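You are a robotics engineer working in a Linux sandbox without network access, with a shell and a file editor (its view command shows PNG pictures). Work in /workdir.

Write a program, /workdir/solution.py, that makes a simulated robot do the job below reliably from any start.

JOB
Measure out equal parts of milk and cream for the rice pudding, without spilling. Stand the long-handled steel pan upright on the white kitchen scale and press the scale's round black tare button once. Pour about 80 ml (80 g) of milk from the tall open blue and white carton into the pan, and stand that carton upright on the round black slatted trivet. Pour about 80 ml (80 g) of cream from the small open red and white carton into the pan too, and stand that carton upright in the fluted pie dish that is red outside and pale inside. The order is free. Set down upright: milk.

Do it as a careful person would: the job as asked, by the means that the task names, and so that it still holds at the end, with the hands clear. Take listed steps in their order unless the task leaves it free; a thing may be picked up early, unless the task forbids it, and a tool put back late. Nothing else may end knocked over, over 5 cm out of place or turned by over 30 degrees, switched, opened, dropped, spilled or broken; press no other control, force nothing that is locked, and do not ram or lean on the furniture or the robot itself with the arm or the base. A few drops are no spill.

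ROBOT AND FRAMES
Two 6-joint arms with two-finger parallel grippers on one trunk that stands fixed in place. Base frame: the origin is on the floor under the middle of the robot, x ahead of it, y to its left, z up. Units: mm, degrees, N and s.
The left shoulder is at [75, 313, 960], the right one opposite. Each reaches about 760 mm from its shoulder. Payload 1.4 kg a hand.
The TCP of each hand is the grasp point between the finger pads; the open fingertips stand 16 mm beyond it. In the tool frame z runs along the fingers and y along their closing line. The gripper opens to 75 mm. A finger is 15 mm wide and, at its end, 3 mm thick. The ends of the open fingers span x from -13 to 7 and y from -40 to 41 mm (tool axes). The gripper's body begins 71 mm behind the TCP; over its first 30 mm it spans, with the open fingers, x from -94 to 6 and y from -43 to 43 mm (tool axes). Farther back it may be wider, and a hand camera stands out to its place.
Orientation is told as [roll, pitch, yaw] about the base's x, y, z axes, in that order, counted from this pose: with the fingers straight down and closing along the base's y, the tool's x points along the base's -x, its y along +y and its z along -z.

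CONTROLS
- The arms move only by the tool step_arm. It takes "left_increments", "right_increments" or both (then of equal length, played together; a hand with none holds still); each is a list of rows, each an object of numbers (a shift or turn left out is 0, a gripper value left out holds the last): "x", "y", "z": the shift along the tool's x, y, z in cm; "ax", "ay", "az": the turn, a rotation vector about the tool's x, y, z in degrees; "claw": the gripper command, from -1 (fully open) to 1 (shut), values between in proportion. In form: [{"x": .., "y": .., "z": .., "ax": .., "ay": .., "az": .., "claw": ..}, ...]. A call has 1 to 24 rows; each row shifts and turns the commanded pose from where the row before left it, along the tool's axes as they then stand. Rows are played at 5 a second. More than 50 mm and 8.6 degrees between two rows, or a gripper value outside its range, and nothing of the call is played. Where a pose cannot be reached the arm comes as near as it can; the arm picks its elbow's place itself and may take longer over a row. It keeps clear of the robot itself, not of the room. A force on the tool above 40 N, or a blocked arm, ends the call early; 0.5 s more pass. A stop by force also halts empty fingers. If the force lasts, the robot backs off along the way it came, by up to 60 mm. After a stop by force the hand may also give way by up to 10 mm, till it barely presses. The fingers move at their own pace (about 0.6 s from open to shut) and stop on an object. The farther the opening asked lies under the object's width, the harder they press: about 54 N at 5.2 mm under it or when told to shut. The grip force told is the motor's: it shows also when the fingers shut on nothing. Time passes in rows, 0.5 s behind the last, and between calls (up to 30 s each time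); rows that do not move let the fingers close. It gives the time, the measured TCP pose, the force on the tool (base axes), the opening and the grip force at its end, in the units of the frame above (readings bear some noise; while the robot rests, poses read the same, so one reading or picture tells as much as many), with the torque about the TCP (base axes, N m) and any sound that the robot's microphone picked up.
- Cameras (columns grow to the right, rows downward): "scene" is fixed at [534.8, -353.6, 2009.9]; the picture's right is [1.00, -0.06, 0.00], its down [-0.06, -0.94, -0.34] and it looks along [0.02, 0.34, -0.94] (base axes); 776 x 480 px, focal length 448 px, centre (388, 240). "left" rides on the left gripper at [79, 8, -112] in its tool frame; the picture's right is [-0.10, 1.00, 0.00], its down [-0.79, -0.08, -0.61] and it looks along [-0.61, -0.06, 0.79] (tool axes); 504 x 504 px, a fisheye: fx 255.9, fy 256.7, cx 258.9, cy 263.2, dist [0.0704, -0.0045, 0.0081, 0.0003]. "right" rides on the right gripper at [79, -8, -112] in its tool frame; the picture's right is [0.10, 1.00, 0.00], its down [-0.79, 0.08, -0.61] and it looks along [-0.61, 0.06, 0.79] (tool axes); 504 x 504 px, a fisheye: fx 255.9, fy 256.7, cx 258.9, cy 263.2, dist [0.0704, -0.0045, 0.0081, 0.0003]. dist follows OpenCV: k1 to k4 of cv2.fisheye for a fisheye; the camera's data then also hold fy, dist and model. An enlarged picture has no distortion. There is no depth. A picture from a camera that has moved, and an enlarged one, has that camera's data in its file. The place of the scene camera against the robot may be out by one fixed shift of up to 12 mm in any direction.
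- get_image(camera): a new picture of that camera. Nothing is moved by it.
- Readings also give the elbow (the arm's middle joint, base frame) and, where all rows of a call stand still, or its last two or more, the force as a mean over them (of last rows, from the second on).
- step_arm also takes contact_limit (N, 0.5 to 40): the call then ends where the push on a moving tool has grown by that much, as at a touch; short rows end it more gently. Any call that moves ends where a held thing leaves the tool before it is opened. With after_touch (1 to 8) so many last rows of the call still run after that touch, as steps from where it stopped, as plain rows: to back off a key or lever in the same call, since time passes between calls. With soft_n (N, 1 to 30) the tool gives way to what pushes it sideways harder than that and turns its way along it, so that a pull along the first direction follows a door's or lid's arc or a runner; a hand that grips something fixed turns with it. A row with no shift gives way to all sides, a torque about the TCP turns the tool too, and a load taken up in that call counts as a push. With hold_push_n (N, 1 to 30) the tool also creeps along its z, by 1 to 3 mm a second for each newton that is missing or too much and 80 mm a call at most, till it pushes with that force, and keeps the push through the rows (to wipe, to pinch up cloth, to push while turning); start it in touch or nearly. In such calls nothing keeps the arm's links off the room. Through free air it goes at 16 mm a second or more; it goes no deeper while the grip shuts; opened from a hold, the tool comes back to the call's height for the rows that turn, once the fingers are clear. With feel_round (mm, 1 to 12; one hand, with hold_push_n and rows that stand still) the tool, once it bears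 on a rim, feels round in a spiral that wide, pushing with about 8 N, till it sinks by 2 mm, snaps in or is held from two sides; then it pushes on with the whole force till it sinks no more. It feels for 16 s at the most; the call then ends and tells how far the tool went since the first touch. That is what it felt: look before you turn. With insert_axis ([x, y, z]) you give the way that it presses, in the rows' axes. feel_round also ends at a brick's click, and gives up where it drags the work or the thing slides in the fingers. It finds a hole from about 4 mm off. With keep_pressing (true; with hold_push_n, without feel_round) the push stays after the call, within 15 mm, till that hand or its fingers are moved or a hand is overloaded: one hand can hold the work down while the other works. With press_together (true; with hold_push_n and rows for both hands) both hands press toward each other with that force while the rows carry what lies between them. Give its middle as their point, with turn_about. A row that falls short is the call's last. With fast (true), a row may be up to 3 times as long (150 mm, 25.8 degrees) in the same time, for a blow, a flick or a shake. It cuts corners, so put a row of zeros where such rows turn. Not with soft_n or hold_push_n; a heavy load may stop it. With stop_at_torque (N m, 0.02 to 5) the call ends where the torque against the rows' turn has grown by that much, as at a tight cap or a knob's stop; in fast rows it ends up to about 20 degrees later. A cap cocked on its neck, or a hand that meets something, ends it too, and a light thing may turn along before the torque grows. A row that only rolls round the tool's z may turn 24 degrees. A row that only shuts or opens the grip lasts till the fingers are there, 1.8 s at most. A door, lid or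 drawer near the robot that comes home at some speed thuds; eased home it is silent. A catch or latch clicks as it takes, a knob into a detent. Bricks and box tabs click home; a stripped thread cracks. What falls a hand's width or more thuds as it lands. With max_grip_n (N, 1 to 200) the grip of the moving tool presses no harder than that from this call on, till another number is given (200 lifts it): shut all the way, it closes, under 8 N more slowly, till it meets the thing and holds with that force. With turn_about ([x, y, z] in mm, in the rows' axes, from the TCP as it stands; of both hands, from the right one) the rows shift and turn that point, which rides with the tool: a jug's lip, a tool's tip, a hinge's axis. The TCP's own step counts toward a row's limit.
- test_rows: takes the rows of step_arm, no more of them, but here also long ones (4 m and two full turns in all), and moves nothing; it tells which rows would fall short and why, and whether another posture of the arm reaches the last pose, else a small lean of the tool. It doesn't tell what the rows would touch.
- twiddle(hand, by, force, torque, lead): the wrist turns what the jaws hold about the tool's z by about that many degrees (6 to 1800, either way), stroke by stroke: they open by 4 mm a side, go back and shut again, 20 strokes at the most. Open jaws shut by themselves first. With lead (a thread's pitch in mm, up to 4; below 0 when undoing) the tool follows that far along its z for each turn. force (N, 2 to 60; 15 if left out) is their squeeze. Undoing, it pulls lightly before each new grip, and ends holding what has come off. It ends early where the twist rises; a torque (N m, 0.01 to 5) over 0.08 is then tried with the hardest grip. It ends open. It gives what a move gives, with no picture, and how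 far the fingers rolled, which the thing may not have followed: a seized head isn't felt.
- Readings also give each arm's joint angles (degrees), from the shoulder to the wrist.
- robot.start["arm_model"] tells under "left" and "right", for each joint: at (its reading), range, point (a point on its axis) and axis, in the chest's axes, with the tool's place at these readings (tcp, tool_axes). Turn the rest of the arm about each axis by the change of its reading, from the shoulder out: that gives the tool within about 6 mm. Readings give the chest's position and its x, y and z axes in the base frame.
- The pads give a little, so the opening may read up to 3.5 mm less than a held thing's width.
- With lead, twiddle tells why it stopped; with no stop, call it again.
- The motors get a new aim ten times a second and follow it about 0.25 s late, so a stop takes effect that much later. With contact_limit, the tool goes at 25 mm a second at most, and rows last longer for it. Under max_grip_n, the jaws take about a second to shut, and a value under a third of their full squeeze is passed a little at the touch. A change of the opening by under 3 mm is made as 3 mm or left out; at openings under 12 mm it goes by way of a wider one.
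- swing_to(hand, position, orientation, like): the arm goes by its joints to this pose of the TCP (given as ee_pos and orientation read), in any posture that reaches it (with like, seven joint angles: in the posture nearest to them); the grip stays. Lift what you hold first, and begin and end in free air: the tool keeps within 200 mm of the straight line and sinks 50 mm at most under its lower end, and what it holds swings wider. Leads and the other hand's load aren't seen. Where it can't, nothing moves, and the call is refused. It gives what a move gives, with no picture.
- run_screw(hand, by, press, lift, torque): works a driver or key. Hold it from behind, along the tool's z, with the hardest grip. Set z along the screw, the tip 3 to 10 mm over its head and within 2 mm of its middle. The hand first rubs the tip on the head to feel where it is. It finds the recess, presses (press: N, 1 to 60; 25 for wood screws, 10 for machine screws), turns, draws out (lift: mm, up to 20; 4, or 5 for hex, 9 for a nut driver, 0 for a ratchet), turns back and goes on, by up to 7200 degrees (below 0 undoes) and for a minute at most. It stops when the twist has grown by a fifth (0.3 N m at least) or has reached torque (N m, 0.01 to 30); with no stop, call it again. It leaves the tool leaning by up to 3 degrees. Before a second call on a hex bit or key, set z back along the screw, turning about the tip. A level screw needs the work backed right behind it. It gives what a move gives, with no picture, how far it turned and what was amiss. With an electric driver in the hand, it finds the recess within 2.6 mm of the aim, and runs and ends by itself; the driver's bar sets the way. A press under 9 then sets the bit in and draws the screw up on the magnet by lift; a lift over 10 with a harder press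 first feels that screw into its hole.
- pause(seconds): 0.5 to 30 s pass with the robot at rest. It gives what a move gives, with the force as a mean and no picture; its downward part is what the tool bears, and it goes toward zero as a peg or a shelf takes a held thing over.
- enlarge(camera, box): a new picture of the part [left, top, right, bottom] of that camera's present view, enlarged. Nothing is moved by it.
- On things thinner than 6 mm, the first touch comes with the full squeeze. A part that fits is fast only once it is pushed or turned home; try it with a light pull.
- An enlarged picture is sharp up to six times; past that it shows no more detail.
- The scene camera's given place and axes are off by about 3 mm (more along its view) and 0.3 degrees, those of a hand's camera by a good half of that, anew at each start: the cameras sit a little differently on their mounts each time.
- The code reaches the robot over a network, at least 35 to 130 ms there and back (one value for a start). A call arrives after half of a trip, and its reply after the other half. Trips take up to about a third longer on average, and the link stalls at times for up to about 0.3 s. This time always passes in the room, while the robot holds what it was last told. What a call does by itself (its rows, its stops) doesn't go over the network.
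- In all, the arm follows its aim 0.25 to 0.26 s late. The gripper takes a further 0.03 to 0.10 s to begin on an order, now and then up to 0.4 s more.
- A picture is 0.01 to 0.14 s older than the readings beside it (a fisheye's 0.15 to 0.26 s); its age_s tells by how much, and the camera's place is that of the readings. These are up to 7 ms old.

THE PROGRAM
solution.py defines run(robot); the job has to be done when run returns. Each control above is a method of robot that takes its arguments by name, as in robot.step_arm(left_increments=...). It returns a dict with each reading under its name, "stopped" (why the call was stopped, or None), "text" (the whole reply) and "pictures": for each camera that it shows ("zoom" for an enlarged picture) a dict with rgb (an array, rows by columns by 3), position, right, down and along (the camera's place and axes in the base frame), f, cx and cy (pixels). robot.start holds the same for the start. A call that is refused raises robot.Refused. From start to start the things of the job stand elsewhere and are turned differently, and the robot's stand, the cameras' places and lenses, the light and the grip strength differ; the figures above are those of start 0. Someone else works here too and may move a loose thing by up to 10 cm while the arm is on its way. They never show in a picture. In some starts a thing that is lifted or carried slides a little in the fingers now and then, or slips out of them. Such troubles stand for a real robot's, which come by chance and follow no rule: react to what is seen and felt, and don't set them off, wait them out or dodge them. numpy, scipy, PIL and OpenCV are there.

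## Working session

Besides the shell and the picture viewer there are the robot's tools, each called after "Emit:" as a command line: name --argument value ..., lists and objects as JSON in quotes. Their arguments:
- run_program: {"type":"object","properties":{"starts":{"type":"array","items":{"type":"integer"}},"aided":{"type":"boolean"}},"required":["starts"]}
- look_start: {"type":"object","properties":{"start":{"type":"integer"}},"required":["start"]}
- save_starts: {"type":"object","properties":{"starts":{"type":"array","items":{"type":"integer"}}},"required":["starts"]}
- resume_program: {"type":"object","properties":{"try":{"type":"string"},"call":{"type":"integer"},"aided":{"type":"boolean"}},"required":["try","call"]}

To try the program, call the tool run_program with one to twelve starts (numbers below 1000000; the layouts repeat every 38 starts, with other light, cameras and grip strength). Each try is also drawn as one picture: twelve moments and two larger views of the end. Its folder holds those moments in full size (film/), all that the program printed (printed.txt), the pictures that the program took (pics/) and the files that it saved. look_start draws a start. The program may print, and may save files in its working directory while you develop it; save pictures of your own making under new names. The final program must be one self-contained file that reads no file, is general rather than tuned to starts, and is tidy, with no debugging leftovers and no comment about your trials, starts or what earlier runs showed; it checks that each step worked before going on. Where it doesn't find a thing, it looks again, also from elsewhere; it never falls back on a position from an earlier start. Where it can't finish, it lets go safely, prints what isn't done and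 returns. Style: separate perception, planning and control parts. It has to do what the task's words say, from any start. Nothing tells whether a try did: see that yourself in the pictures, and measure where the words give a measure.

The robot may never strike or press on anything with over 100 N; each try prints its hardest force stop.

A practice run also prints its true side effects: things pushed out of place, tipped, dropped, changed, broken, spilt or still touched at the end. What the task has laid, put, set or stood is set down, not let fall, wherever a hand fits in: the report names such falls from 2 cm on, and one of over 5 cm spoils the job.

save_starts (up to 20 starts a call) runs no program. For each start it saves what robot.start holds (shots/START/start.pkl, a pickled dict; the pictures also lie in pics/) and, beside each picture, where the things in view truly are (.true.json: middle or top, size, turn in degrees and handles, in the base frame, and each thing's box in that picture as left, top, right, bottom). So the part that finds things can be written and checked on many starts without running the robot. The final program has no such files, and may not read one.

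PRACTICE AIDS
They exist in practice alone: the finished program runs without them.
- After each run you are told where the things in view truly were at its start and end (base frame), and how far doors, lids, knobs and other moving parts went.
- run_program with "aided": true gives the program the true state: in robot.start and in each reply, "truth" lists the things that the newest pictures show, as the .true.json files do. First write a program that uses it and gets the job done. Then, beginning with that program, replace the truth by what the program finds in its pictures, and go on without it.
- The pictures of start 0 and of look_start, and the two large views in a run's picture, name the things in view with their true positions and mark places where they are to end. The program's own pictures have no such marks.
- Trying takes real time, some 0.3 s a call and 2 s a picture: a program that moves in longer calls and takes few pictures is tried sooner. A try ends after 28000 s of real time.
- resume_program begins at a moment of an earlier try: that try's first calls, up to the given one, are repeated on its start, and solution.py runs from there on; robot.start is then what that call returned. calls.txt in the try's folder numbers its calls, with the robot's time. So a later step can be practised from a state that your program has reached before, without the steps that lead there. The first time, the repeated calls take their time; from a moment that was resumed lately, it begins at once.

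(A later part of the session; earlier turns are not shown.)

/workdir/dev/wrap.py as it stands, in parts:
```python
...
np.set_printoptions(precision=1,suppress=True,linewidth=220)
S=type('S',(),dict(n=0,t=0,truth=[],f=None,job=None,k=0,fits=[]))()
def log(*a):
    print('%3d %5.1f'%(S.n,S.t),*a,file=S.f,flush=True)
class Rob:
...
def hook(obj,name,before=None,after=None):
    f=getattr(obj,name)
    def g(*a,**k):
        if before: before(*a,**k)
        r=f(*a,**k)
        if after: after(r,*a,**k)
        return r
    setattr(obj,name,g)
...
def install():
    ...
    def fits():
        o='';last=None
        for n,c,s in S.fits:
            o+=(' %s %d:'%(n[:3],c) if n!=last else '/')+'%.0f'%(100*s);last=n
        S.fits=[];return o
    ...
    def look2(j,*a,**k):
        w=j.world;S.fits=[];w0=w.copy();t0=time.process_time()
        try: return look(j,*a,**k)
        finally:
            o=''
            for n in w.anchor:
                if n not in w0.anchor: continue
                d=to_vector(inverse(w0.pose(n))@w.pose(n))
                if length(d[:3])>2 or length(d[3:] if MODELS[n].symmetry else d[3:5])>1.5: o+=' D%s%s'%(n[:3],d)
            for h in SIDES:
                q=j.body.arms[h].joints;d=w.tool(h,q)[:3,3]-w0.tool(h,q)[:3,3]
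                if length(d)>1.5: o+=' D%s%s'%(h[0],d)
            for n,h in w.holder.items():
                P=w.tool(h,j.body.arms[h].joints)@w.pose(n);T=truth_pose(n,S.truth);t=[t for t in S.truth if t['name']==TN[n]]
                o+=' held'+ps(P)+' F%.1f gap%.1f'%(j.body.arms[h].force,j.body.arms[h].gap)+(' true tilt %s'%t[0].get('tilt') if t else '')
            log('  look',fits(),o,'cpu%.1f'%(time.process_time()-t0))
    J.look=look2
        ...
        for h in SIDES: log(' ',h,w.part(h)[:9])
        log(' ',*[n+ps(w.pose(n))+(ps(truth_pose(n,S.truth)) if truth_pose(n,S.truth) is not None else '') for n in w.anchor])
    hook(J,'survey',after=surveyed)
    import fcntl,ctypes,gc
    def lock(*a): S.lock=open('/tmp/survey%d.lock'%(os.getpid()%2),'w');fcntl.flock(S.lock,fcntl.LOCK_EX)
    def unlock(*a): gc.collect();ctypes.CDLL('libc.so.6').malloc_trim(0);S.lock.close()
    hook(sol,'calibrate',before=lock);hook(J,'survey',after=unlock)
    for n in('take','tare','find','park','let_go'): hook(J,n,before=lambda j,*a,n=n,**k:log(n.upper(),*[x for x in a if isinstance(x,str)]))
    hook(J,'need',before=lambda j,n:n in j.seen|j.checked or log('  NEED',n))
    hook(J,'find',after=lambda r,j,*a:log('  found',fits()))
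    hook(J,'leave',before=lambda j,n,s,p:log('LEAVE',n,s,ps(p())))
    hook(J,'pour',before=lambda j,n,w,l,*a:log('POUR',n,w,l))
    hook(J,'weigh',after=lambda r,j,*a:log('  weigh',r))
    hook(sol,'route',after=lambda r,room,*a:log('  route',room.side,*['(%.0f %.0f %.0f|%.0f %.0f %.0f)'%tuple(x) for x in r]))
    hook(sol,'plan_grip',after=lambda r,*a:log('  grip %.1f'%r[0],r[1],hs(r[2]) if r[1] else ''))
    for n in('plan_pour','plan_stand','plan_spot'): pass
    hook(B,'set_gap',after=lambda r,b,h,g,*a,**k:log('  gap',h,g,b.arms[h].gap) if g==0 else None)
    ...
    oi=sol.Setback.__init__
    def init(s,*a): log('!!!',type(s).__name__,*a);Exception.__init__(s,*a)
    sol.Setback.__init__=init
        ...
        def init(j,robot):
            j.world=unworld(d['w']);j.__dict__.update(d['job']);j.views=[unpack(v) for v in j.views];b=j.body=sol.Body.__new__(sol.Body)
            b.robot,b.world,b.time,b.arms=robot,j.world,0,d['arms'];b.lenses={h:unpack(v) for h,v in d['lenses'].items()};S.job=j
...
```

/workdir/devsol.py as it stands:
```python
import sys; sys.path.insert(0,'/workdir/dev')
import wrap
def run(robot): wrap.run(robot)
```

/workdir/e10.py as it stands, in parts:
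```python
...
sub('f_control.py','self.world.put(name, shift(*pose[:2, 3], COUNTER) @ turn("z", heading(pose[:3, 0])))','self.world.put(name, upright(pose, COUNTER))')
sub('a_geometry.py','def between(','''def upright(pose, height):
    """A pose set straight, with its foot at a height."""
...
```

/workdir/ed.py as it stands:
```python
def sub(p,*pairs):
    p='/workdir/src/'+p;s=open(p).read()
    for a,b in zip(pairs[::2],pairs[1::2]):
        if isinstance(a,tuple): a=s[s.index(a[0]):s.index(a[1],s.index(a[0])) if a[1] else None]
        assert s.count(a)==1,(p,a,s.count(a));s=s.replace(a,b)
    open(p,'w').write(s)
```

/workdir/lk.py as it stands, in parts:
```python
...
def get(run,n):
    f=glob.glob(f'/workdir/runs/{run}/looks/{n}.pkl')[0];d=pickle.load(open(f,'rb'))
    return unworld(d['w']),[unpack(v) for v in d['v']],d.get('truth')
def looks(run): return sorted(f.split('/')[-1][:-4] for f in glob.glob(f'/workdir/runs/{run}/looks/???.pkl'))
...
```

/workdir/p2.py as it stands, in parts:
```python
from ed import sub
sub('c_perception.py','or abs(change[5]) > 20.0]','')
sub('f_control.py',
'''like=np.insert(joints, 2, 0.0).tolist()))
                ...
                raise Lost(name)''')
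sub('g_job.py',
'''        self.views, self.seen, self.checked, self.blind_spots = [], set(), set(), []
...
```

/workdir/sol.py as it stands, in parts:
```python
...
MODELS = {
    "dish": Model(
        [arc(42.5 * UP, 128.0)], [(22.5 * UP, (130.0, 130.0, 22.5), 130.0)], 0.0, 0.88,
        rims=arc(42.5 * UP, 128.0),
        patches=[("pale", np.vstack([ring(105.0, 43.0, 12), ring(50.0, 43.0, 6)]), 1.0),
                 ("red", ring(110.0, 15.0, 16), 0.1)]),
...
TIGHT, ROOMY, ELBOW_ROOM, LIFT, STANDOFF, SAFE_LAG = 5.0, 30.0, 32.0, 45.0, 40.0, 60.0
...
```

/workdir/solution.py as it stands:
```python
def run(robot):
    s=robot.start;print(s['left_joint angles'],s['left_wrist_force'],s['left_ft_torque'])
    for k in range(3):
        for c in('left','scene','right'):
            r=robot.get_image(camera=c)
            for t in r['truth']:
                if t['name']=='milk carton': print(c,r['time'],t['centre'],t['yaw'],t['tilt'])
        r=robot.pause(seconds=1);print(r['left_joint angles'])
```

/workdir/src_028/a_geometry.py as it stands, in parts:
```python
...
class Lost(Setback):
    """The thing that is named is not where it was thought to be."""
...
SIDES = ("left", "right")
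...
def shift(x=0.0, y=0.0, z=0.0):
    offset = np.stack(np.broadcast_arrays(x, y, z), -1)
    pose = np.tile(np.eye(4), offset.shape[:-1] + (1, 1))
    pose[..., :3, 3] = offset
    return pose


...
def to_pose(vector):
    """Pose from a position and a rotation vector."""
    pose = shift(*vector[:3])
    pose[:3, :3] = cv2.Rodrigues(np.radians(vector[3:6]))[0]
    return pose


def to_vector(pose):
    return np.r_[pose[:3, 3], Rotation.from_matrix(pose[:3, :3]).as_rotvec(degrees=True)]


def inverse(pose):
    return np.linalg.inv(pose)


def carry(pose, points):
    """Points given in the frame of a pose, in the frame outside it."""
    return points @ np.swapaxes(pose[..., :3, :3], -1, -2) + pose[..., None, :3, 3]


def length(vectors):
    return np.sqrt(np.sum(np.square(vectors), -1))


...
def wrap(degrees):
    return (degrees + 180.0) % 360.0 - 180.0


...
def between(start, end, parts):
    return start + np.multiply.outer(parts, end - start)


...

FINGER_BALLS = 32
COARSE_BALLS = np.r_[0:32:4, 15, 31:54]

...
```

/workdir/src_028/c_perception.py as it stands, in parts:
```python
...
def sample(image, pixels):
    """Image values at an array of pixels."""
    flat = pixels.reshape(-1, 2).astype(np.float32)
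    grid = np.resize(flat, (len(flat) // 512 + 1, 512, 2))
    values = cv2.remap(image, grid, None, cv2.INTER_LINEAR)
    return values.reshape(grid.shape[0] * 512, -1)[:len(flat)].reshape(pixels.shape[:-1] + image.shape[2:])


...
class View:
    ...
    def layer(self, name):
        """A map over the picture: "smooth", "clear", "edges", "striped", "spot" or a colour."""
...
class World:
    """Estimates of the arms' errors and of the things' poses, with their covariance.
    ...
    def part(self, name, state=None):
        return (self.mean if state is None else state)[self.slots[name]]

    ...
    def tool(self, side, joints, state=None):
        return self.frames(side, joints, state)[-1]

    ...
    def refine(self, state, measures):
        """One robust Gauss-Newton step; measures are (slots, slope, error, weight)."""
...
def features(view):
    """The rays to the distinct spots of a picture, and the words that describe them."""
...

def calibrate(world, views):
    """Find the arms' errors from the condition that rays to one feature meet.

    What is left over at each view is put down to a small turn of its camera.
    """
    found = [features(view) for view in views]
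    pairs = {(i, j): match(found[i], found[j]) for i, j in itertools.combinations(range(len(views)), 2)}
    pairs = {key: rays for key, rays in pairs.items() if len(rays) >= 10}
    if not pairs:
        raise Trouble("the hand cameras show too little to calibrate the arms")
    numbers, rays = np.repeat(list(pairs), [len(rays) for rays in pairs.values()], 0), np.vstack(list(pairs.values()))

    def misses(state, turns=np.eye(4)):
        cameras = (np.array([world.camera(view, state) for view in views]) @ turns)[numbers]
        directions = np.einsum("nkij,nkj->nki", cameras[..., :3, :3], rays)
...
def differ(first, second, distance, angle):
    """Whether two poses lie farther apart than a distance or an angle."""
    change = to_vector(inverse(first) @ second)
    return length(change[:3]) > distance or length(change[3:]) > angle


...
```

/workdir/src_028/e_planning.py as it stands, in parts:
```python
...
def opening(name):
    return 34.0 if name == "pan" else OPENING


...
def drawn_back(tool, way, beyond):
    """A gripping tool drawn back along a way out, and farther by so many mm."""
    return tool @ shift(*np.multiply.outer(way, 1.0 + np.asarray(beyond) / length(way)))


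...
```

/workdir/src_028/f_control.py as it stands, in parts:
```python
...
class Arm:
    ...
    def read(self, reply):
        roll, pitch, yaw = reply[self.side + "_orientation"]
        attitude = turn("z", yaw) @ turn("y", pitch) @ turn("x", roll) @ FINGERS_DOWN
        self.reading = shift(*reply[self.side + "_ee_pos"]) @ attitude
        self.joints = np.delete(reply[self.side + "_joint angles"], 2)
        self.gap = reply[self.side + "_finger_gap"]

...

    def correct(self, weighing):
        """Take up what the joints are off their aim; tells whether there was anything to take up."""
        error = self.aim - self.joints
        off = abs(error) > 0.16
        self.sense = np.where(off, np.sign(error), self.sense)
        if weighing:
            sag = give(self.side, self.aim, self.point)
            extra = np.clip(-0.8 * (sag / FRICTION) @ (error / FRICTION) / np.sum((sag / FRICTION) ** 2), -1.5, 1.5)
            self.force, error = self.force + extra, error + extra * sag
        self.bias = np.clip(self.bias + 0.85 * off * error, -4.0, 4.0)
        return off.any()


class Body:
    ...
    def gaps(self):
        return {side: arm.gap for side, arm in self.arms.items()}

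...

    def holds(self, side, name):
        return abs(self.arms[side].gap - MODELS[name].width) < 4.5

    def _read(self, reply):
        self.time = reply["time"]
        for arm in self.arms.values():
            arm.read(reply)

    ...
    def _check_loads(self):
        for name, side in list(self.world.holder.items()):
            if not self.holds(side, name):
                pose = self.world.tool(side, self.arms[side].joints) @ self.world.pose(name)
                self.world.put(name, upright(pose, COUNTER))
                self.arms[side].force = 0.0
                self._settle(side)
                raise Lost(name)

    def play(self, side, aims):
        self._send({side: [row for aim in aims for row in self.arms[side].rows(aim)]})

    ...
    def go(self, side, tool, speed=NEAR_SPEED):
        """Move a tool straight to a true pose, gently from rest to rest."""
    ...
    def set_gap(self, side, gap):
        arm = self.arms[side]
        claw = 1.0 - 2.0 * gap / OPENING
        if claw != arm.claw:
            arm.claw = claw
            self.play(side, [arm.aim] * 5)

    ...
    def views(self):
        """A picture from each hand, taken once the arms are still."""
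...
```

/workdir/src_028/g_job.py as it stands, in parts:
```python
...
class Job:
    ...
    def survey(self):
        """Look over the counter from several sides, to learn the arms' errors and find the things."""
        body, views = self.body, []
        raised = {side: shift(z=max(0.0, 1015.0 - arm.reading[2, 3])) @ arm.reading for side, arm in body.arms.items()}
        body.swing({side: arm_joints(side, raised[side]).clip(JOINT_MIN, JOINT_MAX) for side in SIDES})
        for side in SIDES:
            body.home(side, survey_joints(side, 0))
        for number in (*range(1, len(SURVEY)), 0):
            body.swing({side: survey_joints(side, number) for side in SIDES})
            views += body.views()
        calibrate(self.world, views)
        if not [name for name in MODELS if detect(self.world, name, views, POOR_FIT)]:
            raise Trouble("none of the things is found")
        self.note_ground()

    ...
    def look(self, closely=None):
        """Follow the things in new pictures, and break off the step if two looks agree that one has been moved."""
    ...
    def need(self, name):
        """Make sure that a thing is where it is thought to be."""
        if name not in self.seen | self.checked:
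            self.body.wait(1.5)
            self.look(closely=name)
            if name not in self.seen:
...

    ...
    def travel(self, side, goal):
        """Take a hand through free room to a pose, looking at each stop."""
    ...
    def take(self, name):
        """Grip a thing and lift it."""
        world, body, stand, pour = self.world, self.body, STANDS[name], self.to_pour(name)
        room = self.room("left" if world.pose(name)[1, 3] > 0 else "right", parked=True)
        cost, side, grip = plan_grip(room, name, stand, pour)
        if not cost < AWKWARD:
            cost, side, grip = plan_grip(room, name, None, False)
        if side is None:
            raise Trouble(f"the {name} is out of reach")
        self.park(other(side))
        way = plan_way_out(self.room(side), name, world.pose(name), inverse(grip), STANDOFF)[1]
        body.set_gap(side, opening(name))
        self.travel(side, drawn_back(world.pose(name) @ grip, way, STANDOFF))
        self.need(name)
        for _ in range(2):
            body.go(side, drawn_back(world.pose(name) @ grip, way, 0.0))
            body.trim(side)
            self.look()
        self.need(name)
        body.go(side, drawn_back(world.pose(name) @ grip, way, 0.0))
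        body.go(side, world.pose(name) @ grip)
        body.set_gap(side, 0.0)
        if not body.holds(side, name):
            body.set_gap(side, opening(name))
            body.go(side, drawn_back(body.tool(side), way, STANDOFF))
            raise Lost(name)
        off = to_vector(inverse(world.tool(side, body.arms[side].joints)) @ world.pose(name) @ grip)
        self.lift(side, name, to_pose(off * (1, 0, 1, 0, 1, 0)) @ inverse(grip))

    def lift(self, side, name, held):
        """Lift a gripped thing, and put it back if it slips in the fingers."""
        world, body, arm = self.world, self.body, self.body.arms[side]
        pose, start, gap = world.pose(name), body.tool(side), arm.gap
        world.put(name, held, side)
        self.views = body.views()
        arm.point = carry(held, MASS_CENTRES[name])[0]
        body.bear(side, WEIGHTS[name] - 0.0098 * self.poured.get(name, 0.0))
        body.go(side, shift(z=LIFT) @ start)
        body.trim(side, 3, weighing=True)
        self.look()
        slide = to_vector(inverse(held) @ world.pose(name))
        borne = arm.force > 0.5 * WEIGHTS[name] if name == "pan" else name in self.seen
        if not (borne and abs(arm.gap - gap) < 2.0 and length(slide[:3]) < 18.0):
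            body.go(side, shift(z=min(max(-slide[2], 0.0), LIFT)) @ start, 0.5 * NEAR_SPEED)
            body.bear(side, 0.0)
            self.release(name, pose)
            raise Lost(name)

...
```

```bash
cd /workdir && python3 - <<'E'
from ed import sub
sub('c_perception.py',
'''def calibrate(world, views):
''','''def sight_fingers(world, views):
    """Correct a camera's place by how far to the side the inner edges of the open fingers show in its pictures."""
    view, shifts = views[0], np.arange(-6.0, 6.0, 0.1)
    half = view.gaps[view.side] / 2 + 0.6
    edges = np.array([FINGER_EDGE + (0.0, y, 0.0) for y in (-half, half)])
    pixels = view.pixels(carry(inverse(view.mount) @ shift(y=shifts[:, None]), edges))
    scores = sum(sample(view.layer("edges"), pixels)[..., 0].mean(-1) for view in views).clip(0.01) ** 8
    aside, slots = np.mean(shifts @ scores / scores.sum(0)), world.slots[view.side][9:]
    _, slope = world.slope(lambda state: carry(to_pose(state[slots]), FINGER_EDGE).mean(0)[1:2], world.mean, slots)
    world.mean, world.covariance = world.refine(world.mean, [(slots, slope, np.array([-aside]), np.array([25.0]))])


def calibrate(world, views):
''',
'''    found = [features(view) for view in views]
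''','''    for side in SIDES:
        sight_fingers(world, [view for view in views if view.side == side])
    found = [features(view) for view in views]
''')
sub('a_geometry.py','''FINGER_BALLS = 32
''','''FINGER_EDGE = between(np.array([-14.0, 0.0, 0.0]), np.array([-40.0, 0.0, -25.0]), np.linspace(0.0, 1.0, 30))
FINGER_BALLS = 32
''')
sub('f_control.py',
('    def holds(self','    def _read(self'),
'''    def grips_squarely(self, side, name):
        return -3.5 < self.arms[side].gap - MODELS[name].width < 1.8

''',
'if not self.holds(side, name):','if self.arms[side].gap < MODELS[name].width / 2:',
'def correct(self, weighing):','def correct(self, weighing=False):')
sub('g_job.py',
('''        self.travel(side, drawn_back(world.pose(name) @ grip, way, STANDOFF))''','''        off = to_vector(inverse(world.tool'''),
'''        standoff = drawn_back(world.pose(name) @ grip, way, STANDOFF)
        self.travel(side, standoff)
        try:
            self.grasp(side, name, grip, way)
        except Setback:
            body.set_gap(side, opening(name))
            body.go(side, standoff)
            raise
''',
'''    def lift(self, side, name, held):
''','''    def grasp(self, side, name, grip, way):
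        """Bring the open fingers round a thing, see that they have not pushed it, and shut them.

        The hand only goes forward, because a joint that turns back first takes up its play.
        """
        world, body = self.world, self.body
        self.need(name)
        for beyond in (20.0, 5.0, -8.0, -length(way)):
            pose = world.pose(name)
            body.go(side, drawn_back(pose @ grip, way, beyond))
            body.arms[side].correct()
            self.look()
            self.need(name)
        if differ(pose, world.pose(name), 9.0, 10.0):
            raise Lost(name)
        body.set_gap(side, 0.0)
        if not body.grips_squarely(side, name):
            raise Lost(name)

    def lift(self, side, name, held):
''')
E
./build.sh; cat > h6.py <<'E'
from lk import *
np.set_printoptions(precision=2)
for run in sys.argv[1:]:
  ls=looks(run);V=sum([get(run,n)[1] for n in ls[:7]],[]);w=World();calibrate(w,V);o=''
  w0=get(run,ls[7])[0]
  for k,side in enumerate(SIDES):
    VV=[v for v in sum([get(run,n)[1] for n in ls[:7]],[]) if v.side==side];v=VV[0];E=np.mean([v.layer('edges') for v in VV],0)[...,0]
    M=inverse(to_pose(w.part(side)[9:])@v.mount);g=v.gaps[side]/2;ys=np.arange(-6,6,.05);b=[]
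    for s in(1,-1):
        P=between(np.array([-14.,g*s,0]),np.array([-40.,g*s,-25]),np.linspace(0,1,30))
        sc=sample(E,v.pixels(carry(M@shift(y=ys),P))).mean(1);m=sc>.8*sc.max();b.append((ys*m*sc).sum()/(m*sc).sum())
    o+=' %+.1f %s'%(np.mean(b),w.part(side)[:6]-w0.part(side)[:6])
  print(run,o)
E
python3 h6.py 028_start131 028_start150 024_start35 024_start68
```

```text
028_start131  -0.1 [-0.19  0.16 -0.17  0.09 -0.04  0.09] +0.0 [-0.24  0.1   0.24 -0.21  0.02 -0.04]
028_start150  -0.1 [ 0.19  0.03 -0.18  0.12 -0.03  0.07] +0.1 [ 0.14  0.11  0.   -0.08  0.04  0.16]
024_start35  -0.2 [ 0.06 -0.01  0.37 -0.37 -0.   -0.02] +0.1 [-0.05  0.16  0.21 -0.16 -0.04  0.22]
024_start68  -0.0 [ 0.08  0.13  0.24 -0.26  0.01  0.09] +0.0 [-0.07  0.1   0.24 -0.33  0.01 -0.03]
```

```bash
cd /workdir && cat sim.py | head -80; python3 sim.py 1 3 7 2>&1 | tail -8
```

```text
"""kinematic dry run with perfect perception"""
import sol,sys,time,pickle,json,traceback
from sol import *
from off import truth_pose,TN,read_pose
np.set_printoptions(precision=1,suppress=True,linewidth=200)
def things(s):
    ts=sum([json.load(open(f'shots/{s}/pics/000_{c}.true.json'))['things'] for c in('scene','left','right')],[])
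    T={n:truth_pose(n,ts) for n in TN}
    if T['scale'] is None:
        b=[t for t in ts if 'tare' in t['name']][0]['centre'];T['scale']=shift(b[0]+86,b[1]+55,900)
    return T
class R:
    class Refused(Exception): pass
    def __init__(s,n,seed):
        s.start=pickle.load(open(f'shots/{n}/start.pkl','rb'));s.T=things(n);s.t=0;s.rng=np.random.default_rng(seed+1000*int(n));s.mv=s.rng.choice(list(TN)) if seed else None;s.mt=s.rng.uniform(40,200)
        s.cmd={h:read_pose(s.start,h) for h in SIDES};s.gap={h:75 for h in SIDES};s.held={};s.vol=dict(milk=s.rng.uniform(140,300),cream=s.rng.uniform(120,220));s.g=0;s.wet=-9;s.tare=0;s.calls=0;s.pics=0;s.minc=99;s.ev=[]
    def rep(s):
        r=dict(time=s.t,stopped=None,text='')
        for h in SIDES:
            P=s.cmd[h];r[h+'_ee_pos']=P[:3,3];r[h+'_orientation']=Rotation.from_matrix(P[:3,:3]@np.diag([-1.,1,-1])).as_euler('xyz',degrees=True);r[h+'_joint angles']=np.insert(arm_joints(h,P),2,0);r[h+'_finger_gap']=s.gap[h]
        return r
    def flow(s,dt):
        s.t+=dt
        for h,(n,P) in s.held.items():
            s.T[n]=s.cmd[h]@P
            if n!='pan' and lean(s.T[n])>30:
                m=MODELS[n];w=m.width-2;th=np.radians(lean(s.T[n]));z=np.linspace(0,m.height,200)
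                hs=np.arange(0,40,.25)[:,None];V=(np.clip(w/2-10+((m.lip[2]-z)*np.cos(th)+hs)/np.sin(th),0,w).mean(1)*w*m.height/1000);H=np.interp(s.vol[n],V,hs[:,0])
                q=min(.7*H**1.5*dt,max(s.vol[n]-V[0],0));s.vol[n]-=q;s.g+=q;s.wet=s.t if q>.02 else s.wet
        if s.mv and s.t>s.mt and s.mv not in [n for n,P in s.held.values()] and not(s.mv in('scale','pan') and s.tare) and not any(length(s.T[s.mv][:2,3]-s.T[k][:2,3])<70 for k in s.T if k!=s.mv):
            for _ in range(50):
                a=s.rng.uniform(0,6.3);d=s.rng.uniform(40,100);P=shift(d*np.cos(a),d*np.sin(a))@s.T[s.mv]@turn('z',s.rng.uniform(-25,25));pts=carry(P,MODELS[s.mv].skin)
                if P[0,3]>s.T['scale'][0,3]-170 and P[0,3]<s.T['scale'][0,3]+(170 if s.mv=='dish' else 80) and all(MODELS[k].distance(s.T[k],pts).min()>8 for k in s.T if k!=s.mv) and all(ball_distance(pts,arm_balls(arm_frames(h,arm_joints(h,s.cmd[h])),75)).min()>120 for h in SIDES):
                    s.T[s.mv]=P;s.ev.append(f'MOVE {s.mv}');s.mv=None;break
    def step_arm(s,**k):
        s.calls+=1
        for i in range(max(map(len,k.values()))):
            for h in SIDES:
                if h+'_increments' not in k: continue
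                r=k[h+'_increments'][i];v=np.array([r.get(a,0) for a in('x','y','z','ax','ay','az')])*[10,10,10,1,1,1];assert length(v[:3])<=50 and length(v[3:])<=8.6
                s.cmd[h]=s.cmd[h]@to_pose(v);q=arm_joints(h,s.cmd[h]);assert np.isfinite(q).all()
                if 'claw' in r:
                    g=37.5*(1-r['claw']);p=s.cmd[h][:3,3]
                    if g<1 and h not in s.held and s.gap[h]>1:
                        for n in STANDS:
                            if MODELS[n].distance(s.T[n],p[None])[0]<0: s.held[h]=n,inverse(s.cmd[h])@s.T[n];s.ev.append(f'{h[0]}:{n}')
                    if h in s.held and g>MODELS[s.held[h][0]].width: del s.held[h]
                    s.gap[h]=MODELS[s.held[h][0]].width if h in s.held else g
                if length(carry(s.cmd[h],FINGERTIP[None])[0]-carry(s.T['scale'],BUTTON[None])[0])<6: s.tare=1
            s.flow(.2)
        s.flow(.6);return s.rep()
    def swing_to(s,hand,position,orientation,like): s.cmd[hand]=read_pose({hand+'_ee_pos':position,hand+'_orientation':orientation},hand);s.flow(3);return s.rep()
    def pause(s,seconds): s.flow(seconds+.1);return s.rep()
_route=sol.route
def troute(room,*a):
    t=time.time();r=_route(room,*a)
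    if VERB and a[3]: print(room.side,a[3][0],'%.1fs'%(time.time()-t),*[np.r_[(hand_pose(*x)@a[3][1])[:3,3],x[3]].round() for x in r])
    return r
sol.route=troute;import os;VERB=os.environ.get('V');sol.MAX_SETBACKS=4
def go(n,seed):
    r=R(n,seed);sol.FRICTION=sol.FRICTION*0+1e-3;sol.STIFFNESS=sol.STIFFNESS*0+1e5
    sol.Arm.correct=lambda s,w:False
    def views(b): b.wait(.5);r.pics+=2;return [type('V',(),dict(joints=b.joints(),side='x'))]
    def track(w,n,v,*a):
        h=w.holder.get(n);w.put(n,inverse(r.cmd[h])@r.T[n] if h else shift(*r.T[n][:2,3],w.pose(n)[2,3] if n in w.anchor else 900)@turn('z',heading(r.T[n][:3,0])),h);return True
    def weigh(j,sides=0): r.pics+=1;r.flow(.15);return round(r.g+389*(1-r.tare)-min(7,r.g)*(r.t-r.wet<2))
    sol.Body.views=views;sol.Body.close_up=lambda *a:None;sol.track=sol.detect=track;sol.calibrate=lambda w,v:1;sol.Job.weigh=weigh
    oi=sol.Setback.__init__;sol.Setback.__init__=lambda s,*a:(r.ev.append('!'+a[0]),Exception.__init__(s,*a))[1]
    t=time.time();print(n,seed,end=' ')
    try: run(r)
    except Exception: print(traceback.format_exc()[-300:])
    print('    t%.0f calls %d pics %d cpu %.0f g%.0f'%(r.t,r.calls,r.pics,time.time()-t,r.g),r.ev,flush=True)
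if __name__=='__main__':
    for n in sys.argv[2:]: go(n,int(sys.argv[1]))
    self.grasp(side, name, grip, way)
    ~~~~~~~~~~^^^^^^^^^^^^^^^^^^^^^^^
  File "/workdir/sol.py", line 1804, in grasp
    body.arms[side].correct()
    ~~~~~~~~~~~~~~~~~~~~~~~^^
TypeError: go.<locals>.<lambda>() missing 1 required positional argument: 'w'

    t44 calls 12 pics 18 cpu 1 g0 []
```

```bash
cd /workdir && sed -i 's/sol.Arm.correct=lambda s,w:False/sol.Arm.correct=lambda s,w=0:False/' sim.py && python3 sim.py 1 3 7 2>&1 | tail -4; python3 - <<'E'
p='/workdir/dev/wrap.py';s=open(p).read()
s=s.replace("""            log('  look',fits(),o""","""            if S.grasp:
                h,n,g=S.grasp;o+=' rel%s'%to_vector(inverse(w.tool(h,j.body.arms[h].joints))@w.pose(n)@g)
            log('  look',fits(),o""")
s=s.replace("k=0,fits=[])","k=0,fits=[],grasp=None)")
s=s.replace("    hook(J,'need',before","    hook(J,'grasp',before=lambda j,h,n,g,w:setattr(S,'grasp',(h,n,g)),after=lambda *a:setattr(S,'grasp',None))\n    hook(J,'need',before")
s=s.replace("    def init(s,*a): log(","    def init(s,*a): S.grasp=None;log(")
open(p,'w').write(s)
E
cp devsol.py solution.py; rm -rf src_031; cp -r src src_031
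```

```text
3 1 Done: 77 g of milk and 79 g of cream are in the pan.
    t356 calls 175 pics 210 cpu 15 g156 ['l:pan', 'l:milk', 'r:cream']
7 1 Done: 76 g of milk and 81 g of cream are in the pan.
    t367 calls 175 pics 221 cpu 12 g157 ['l:pan', 'l:milk', 'MOVE trivet', '!trivet', 'r:cream']
```

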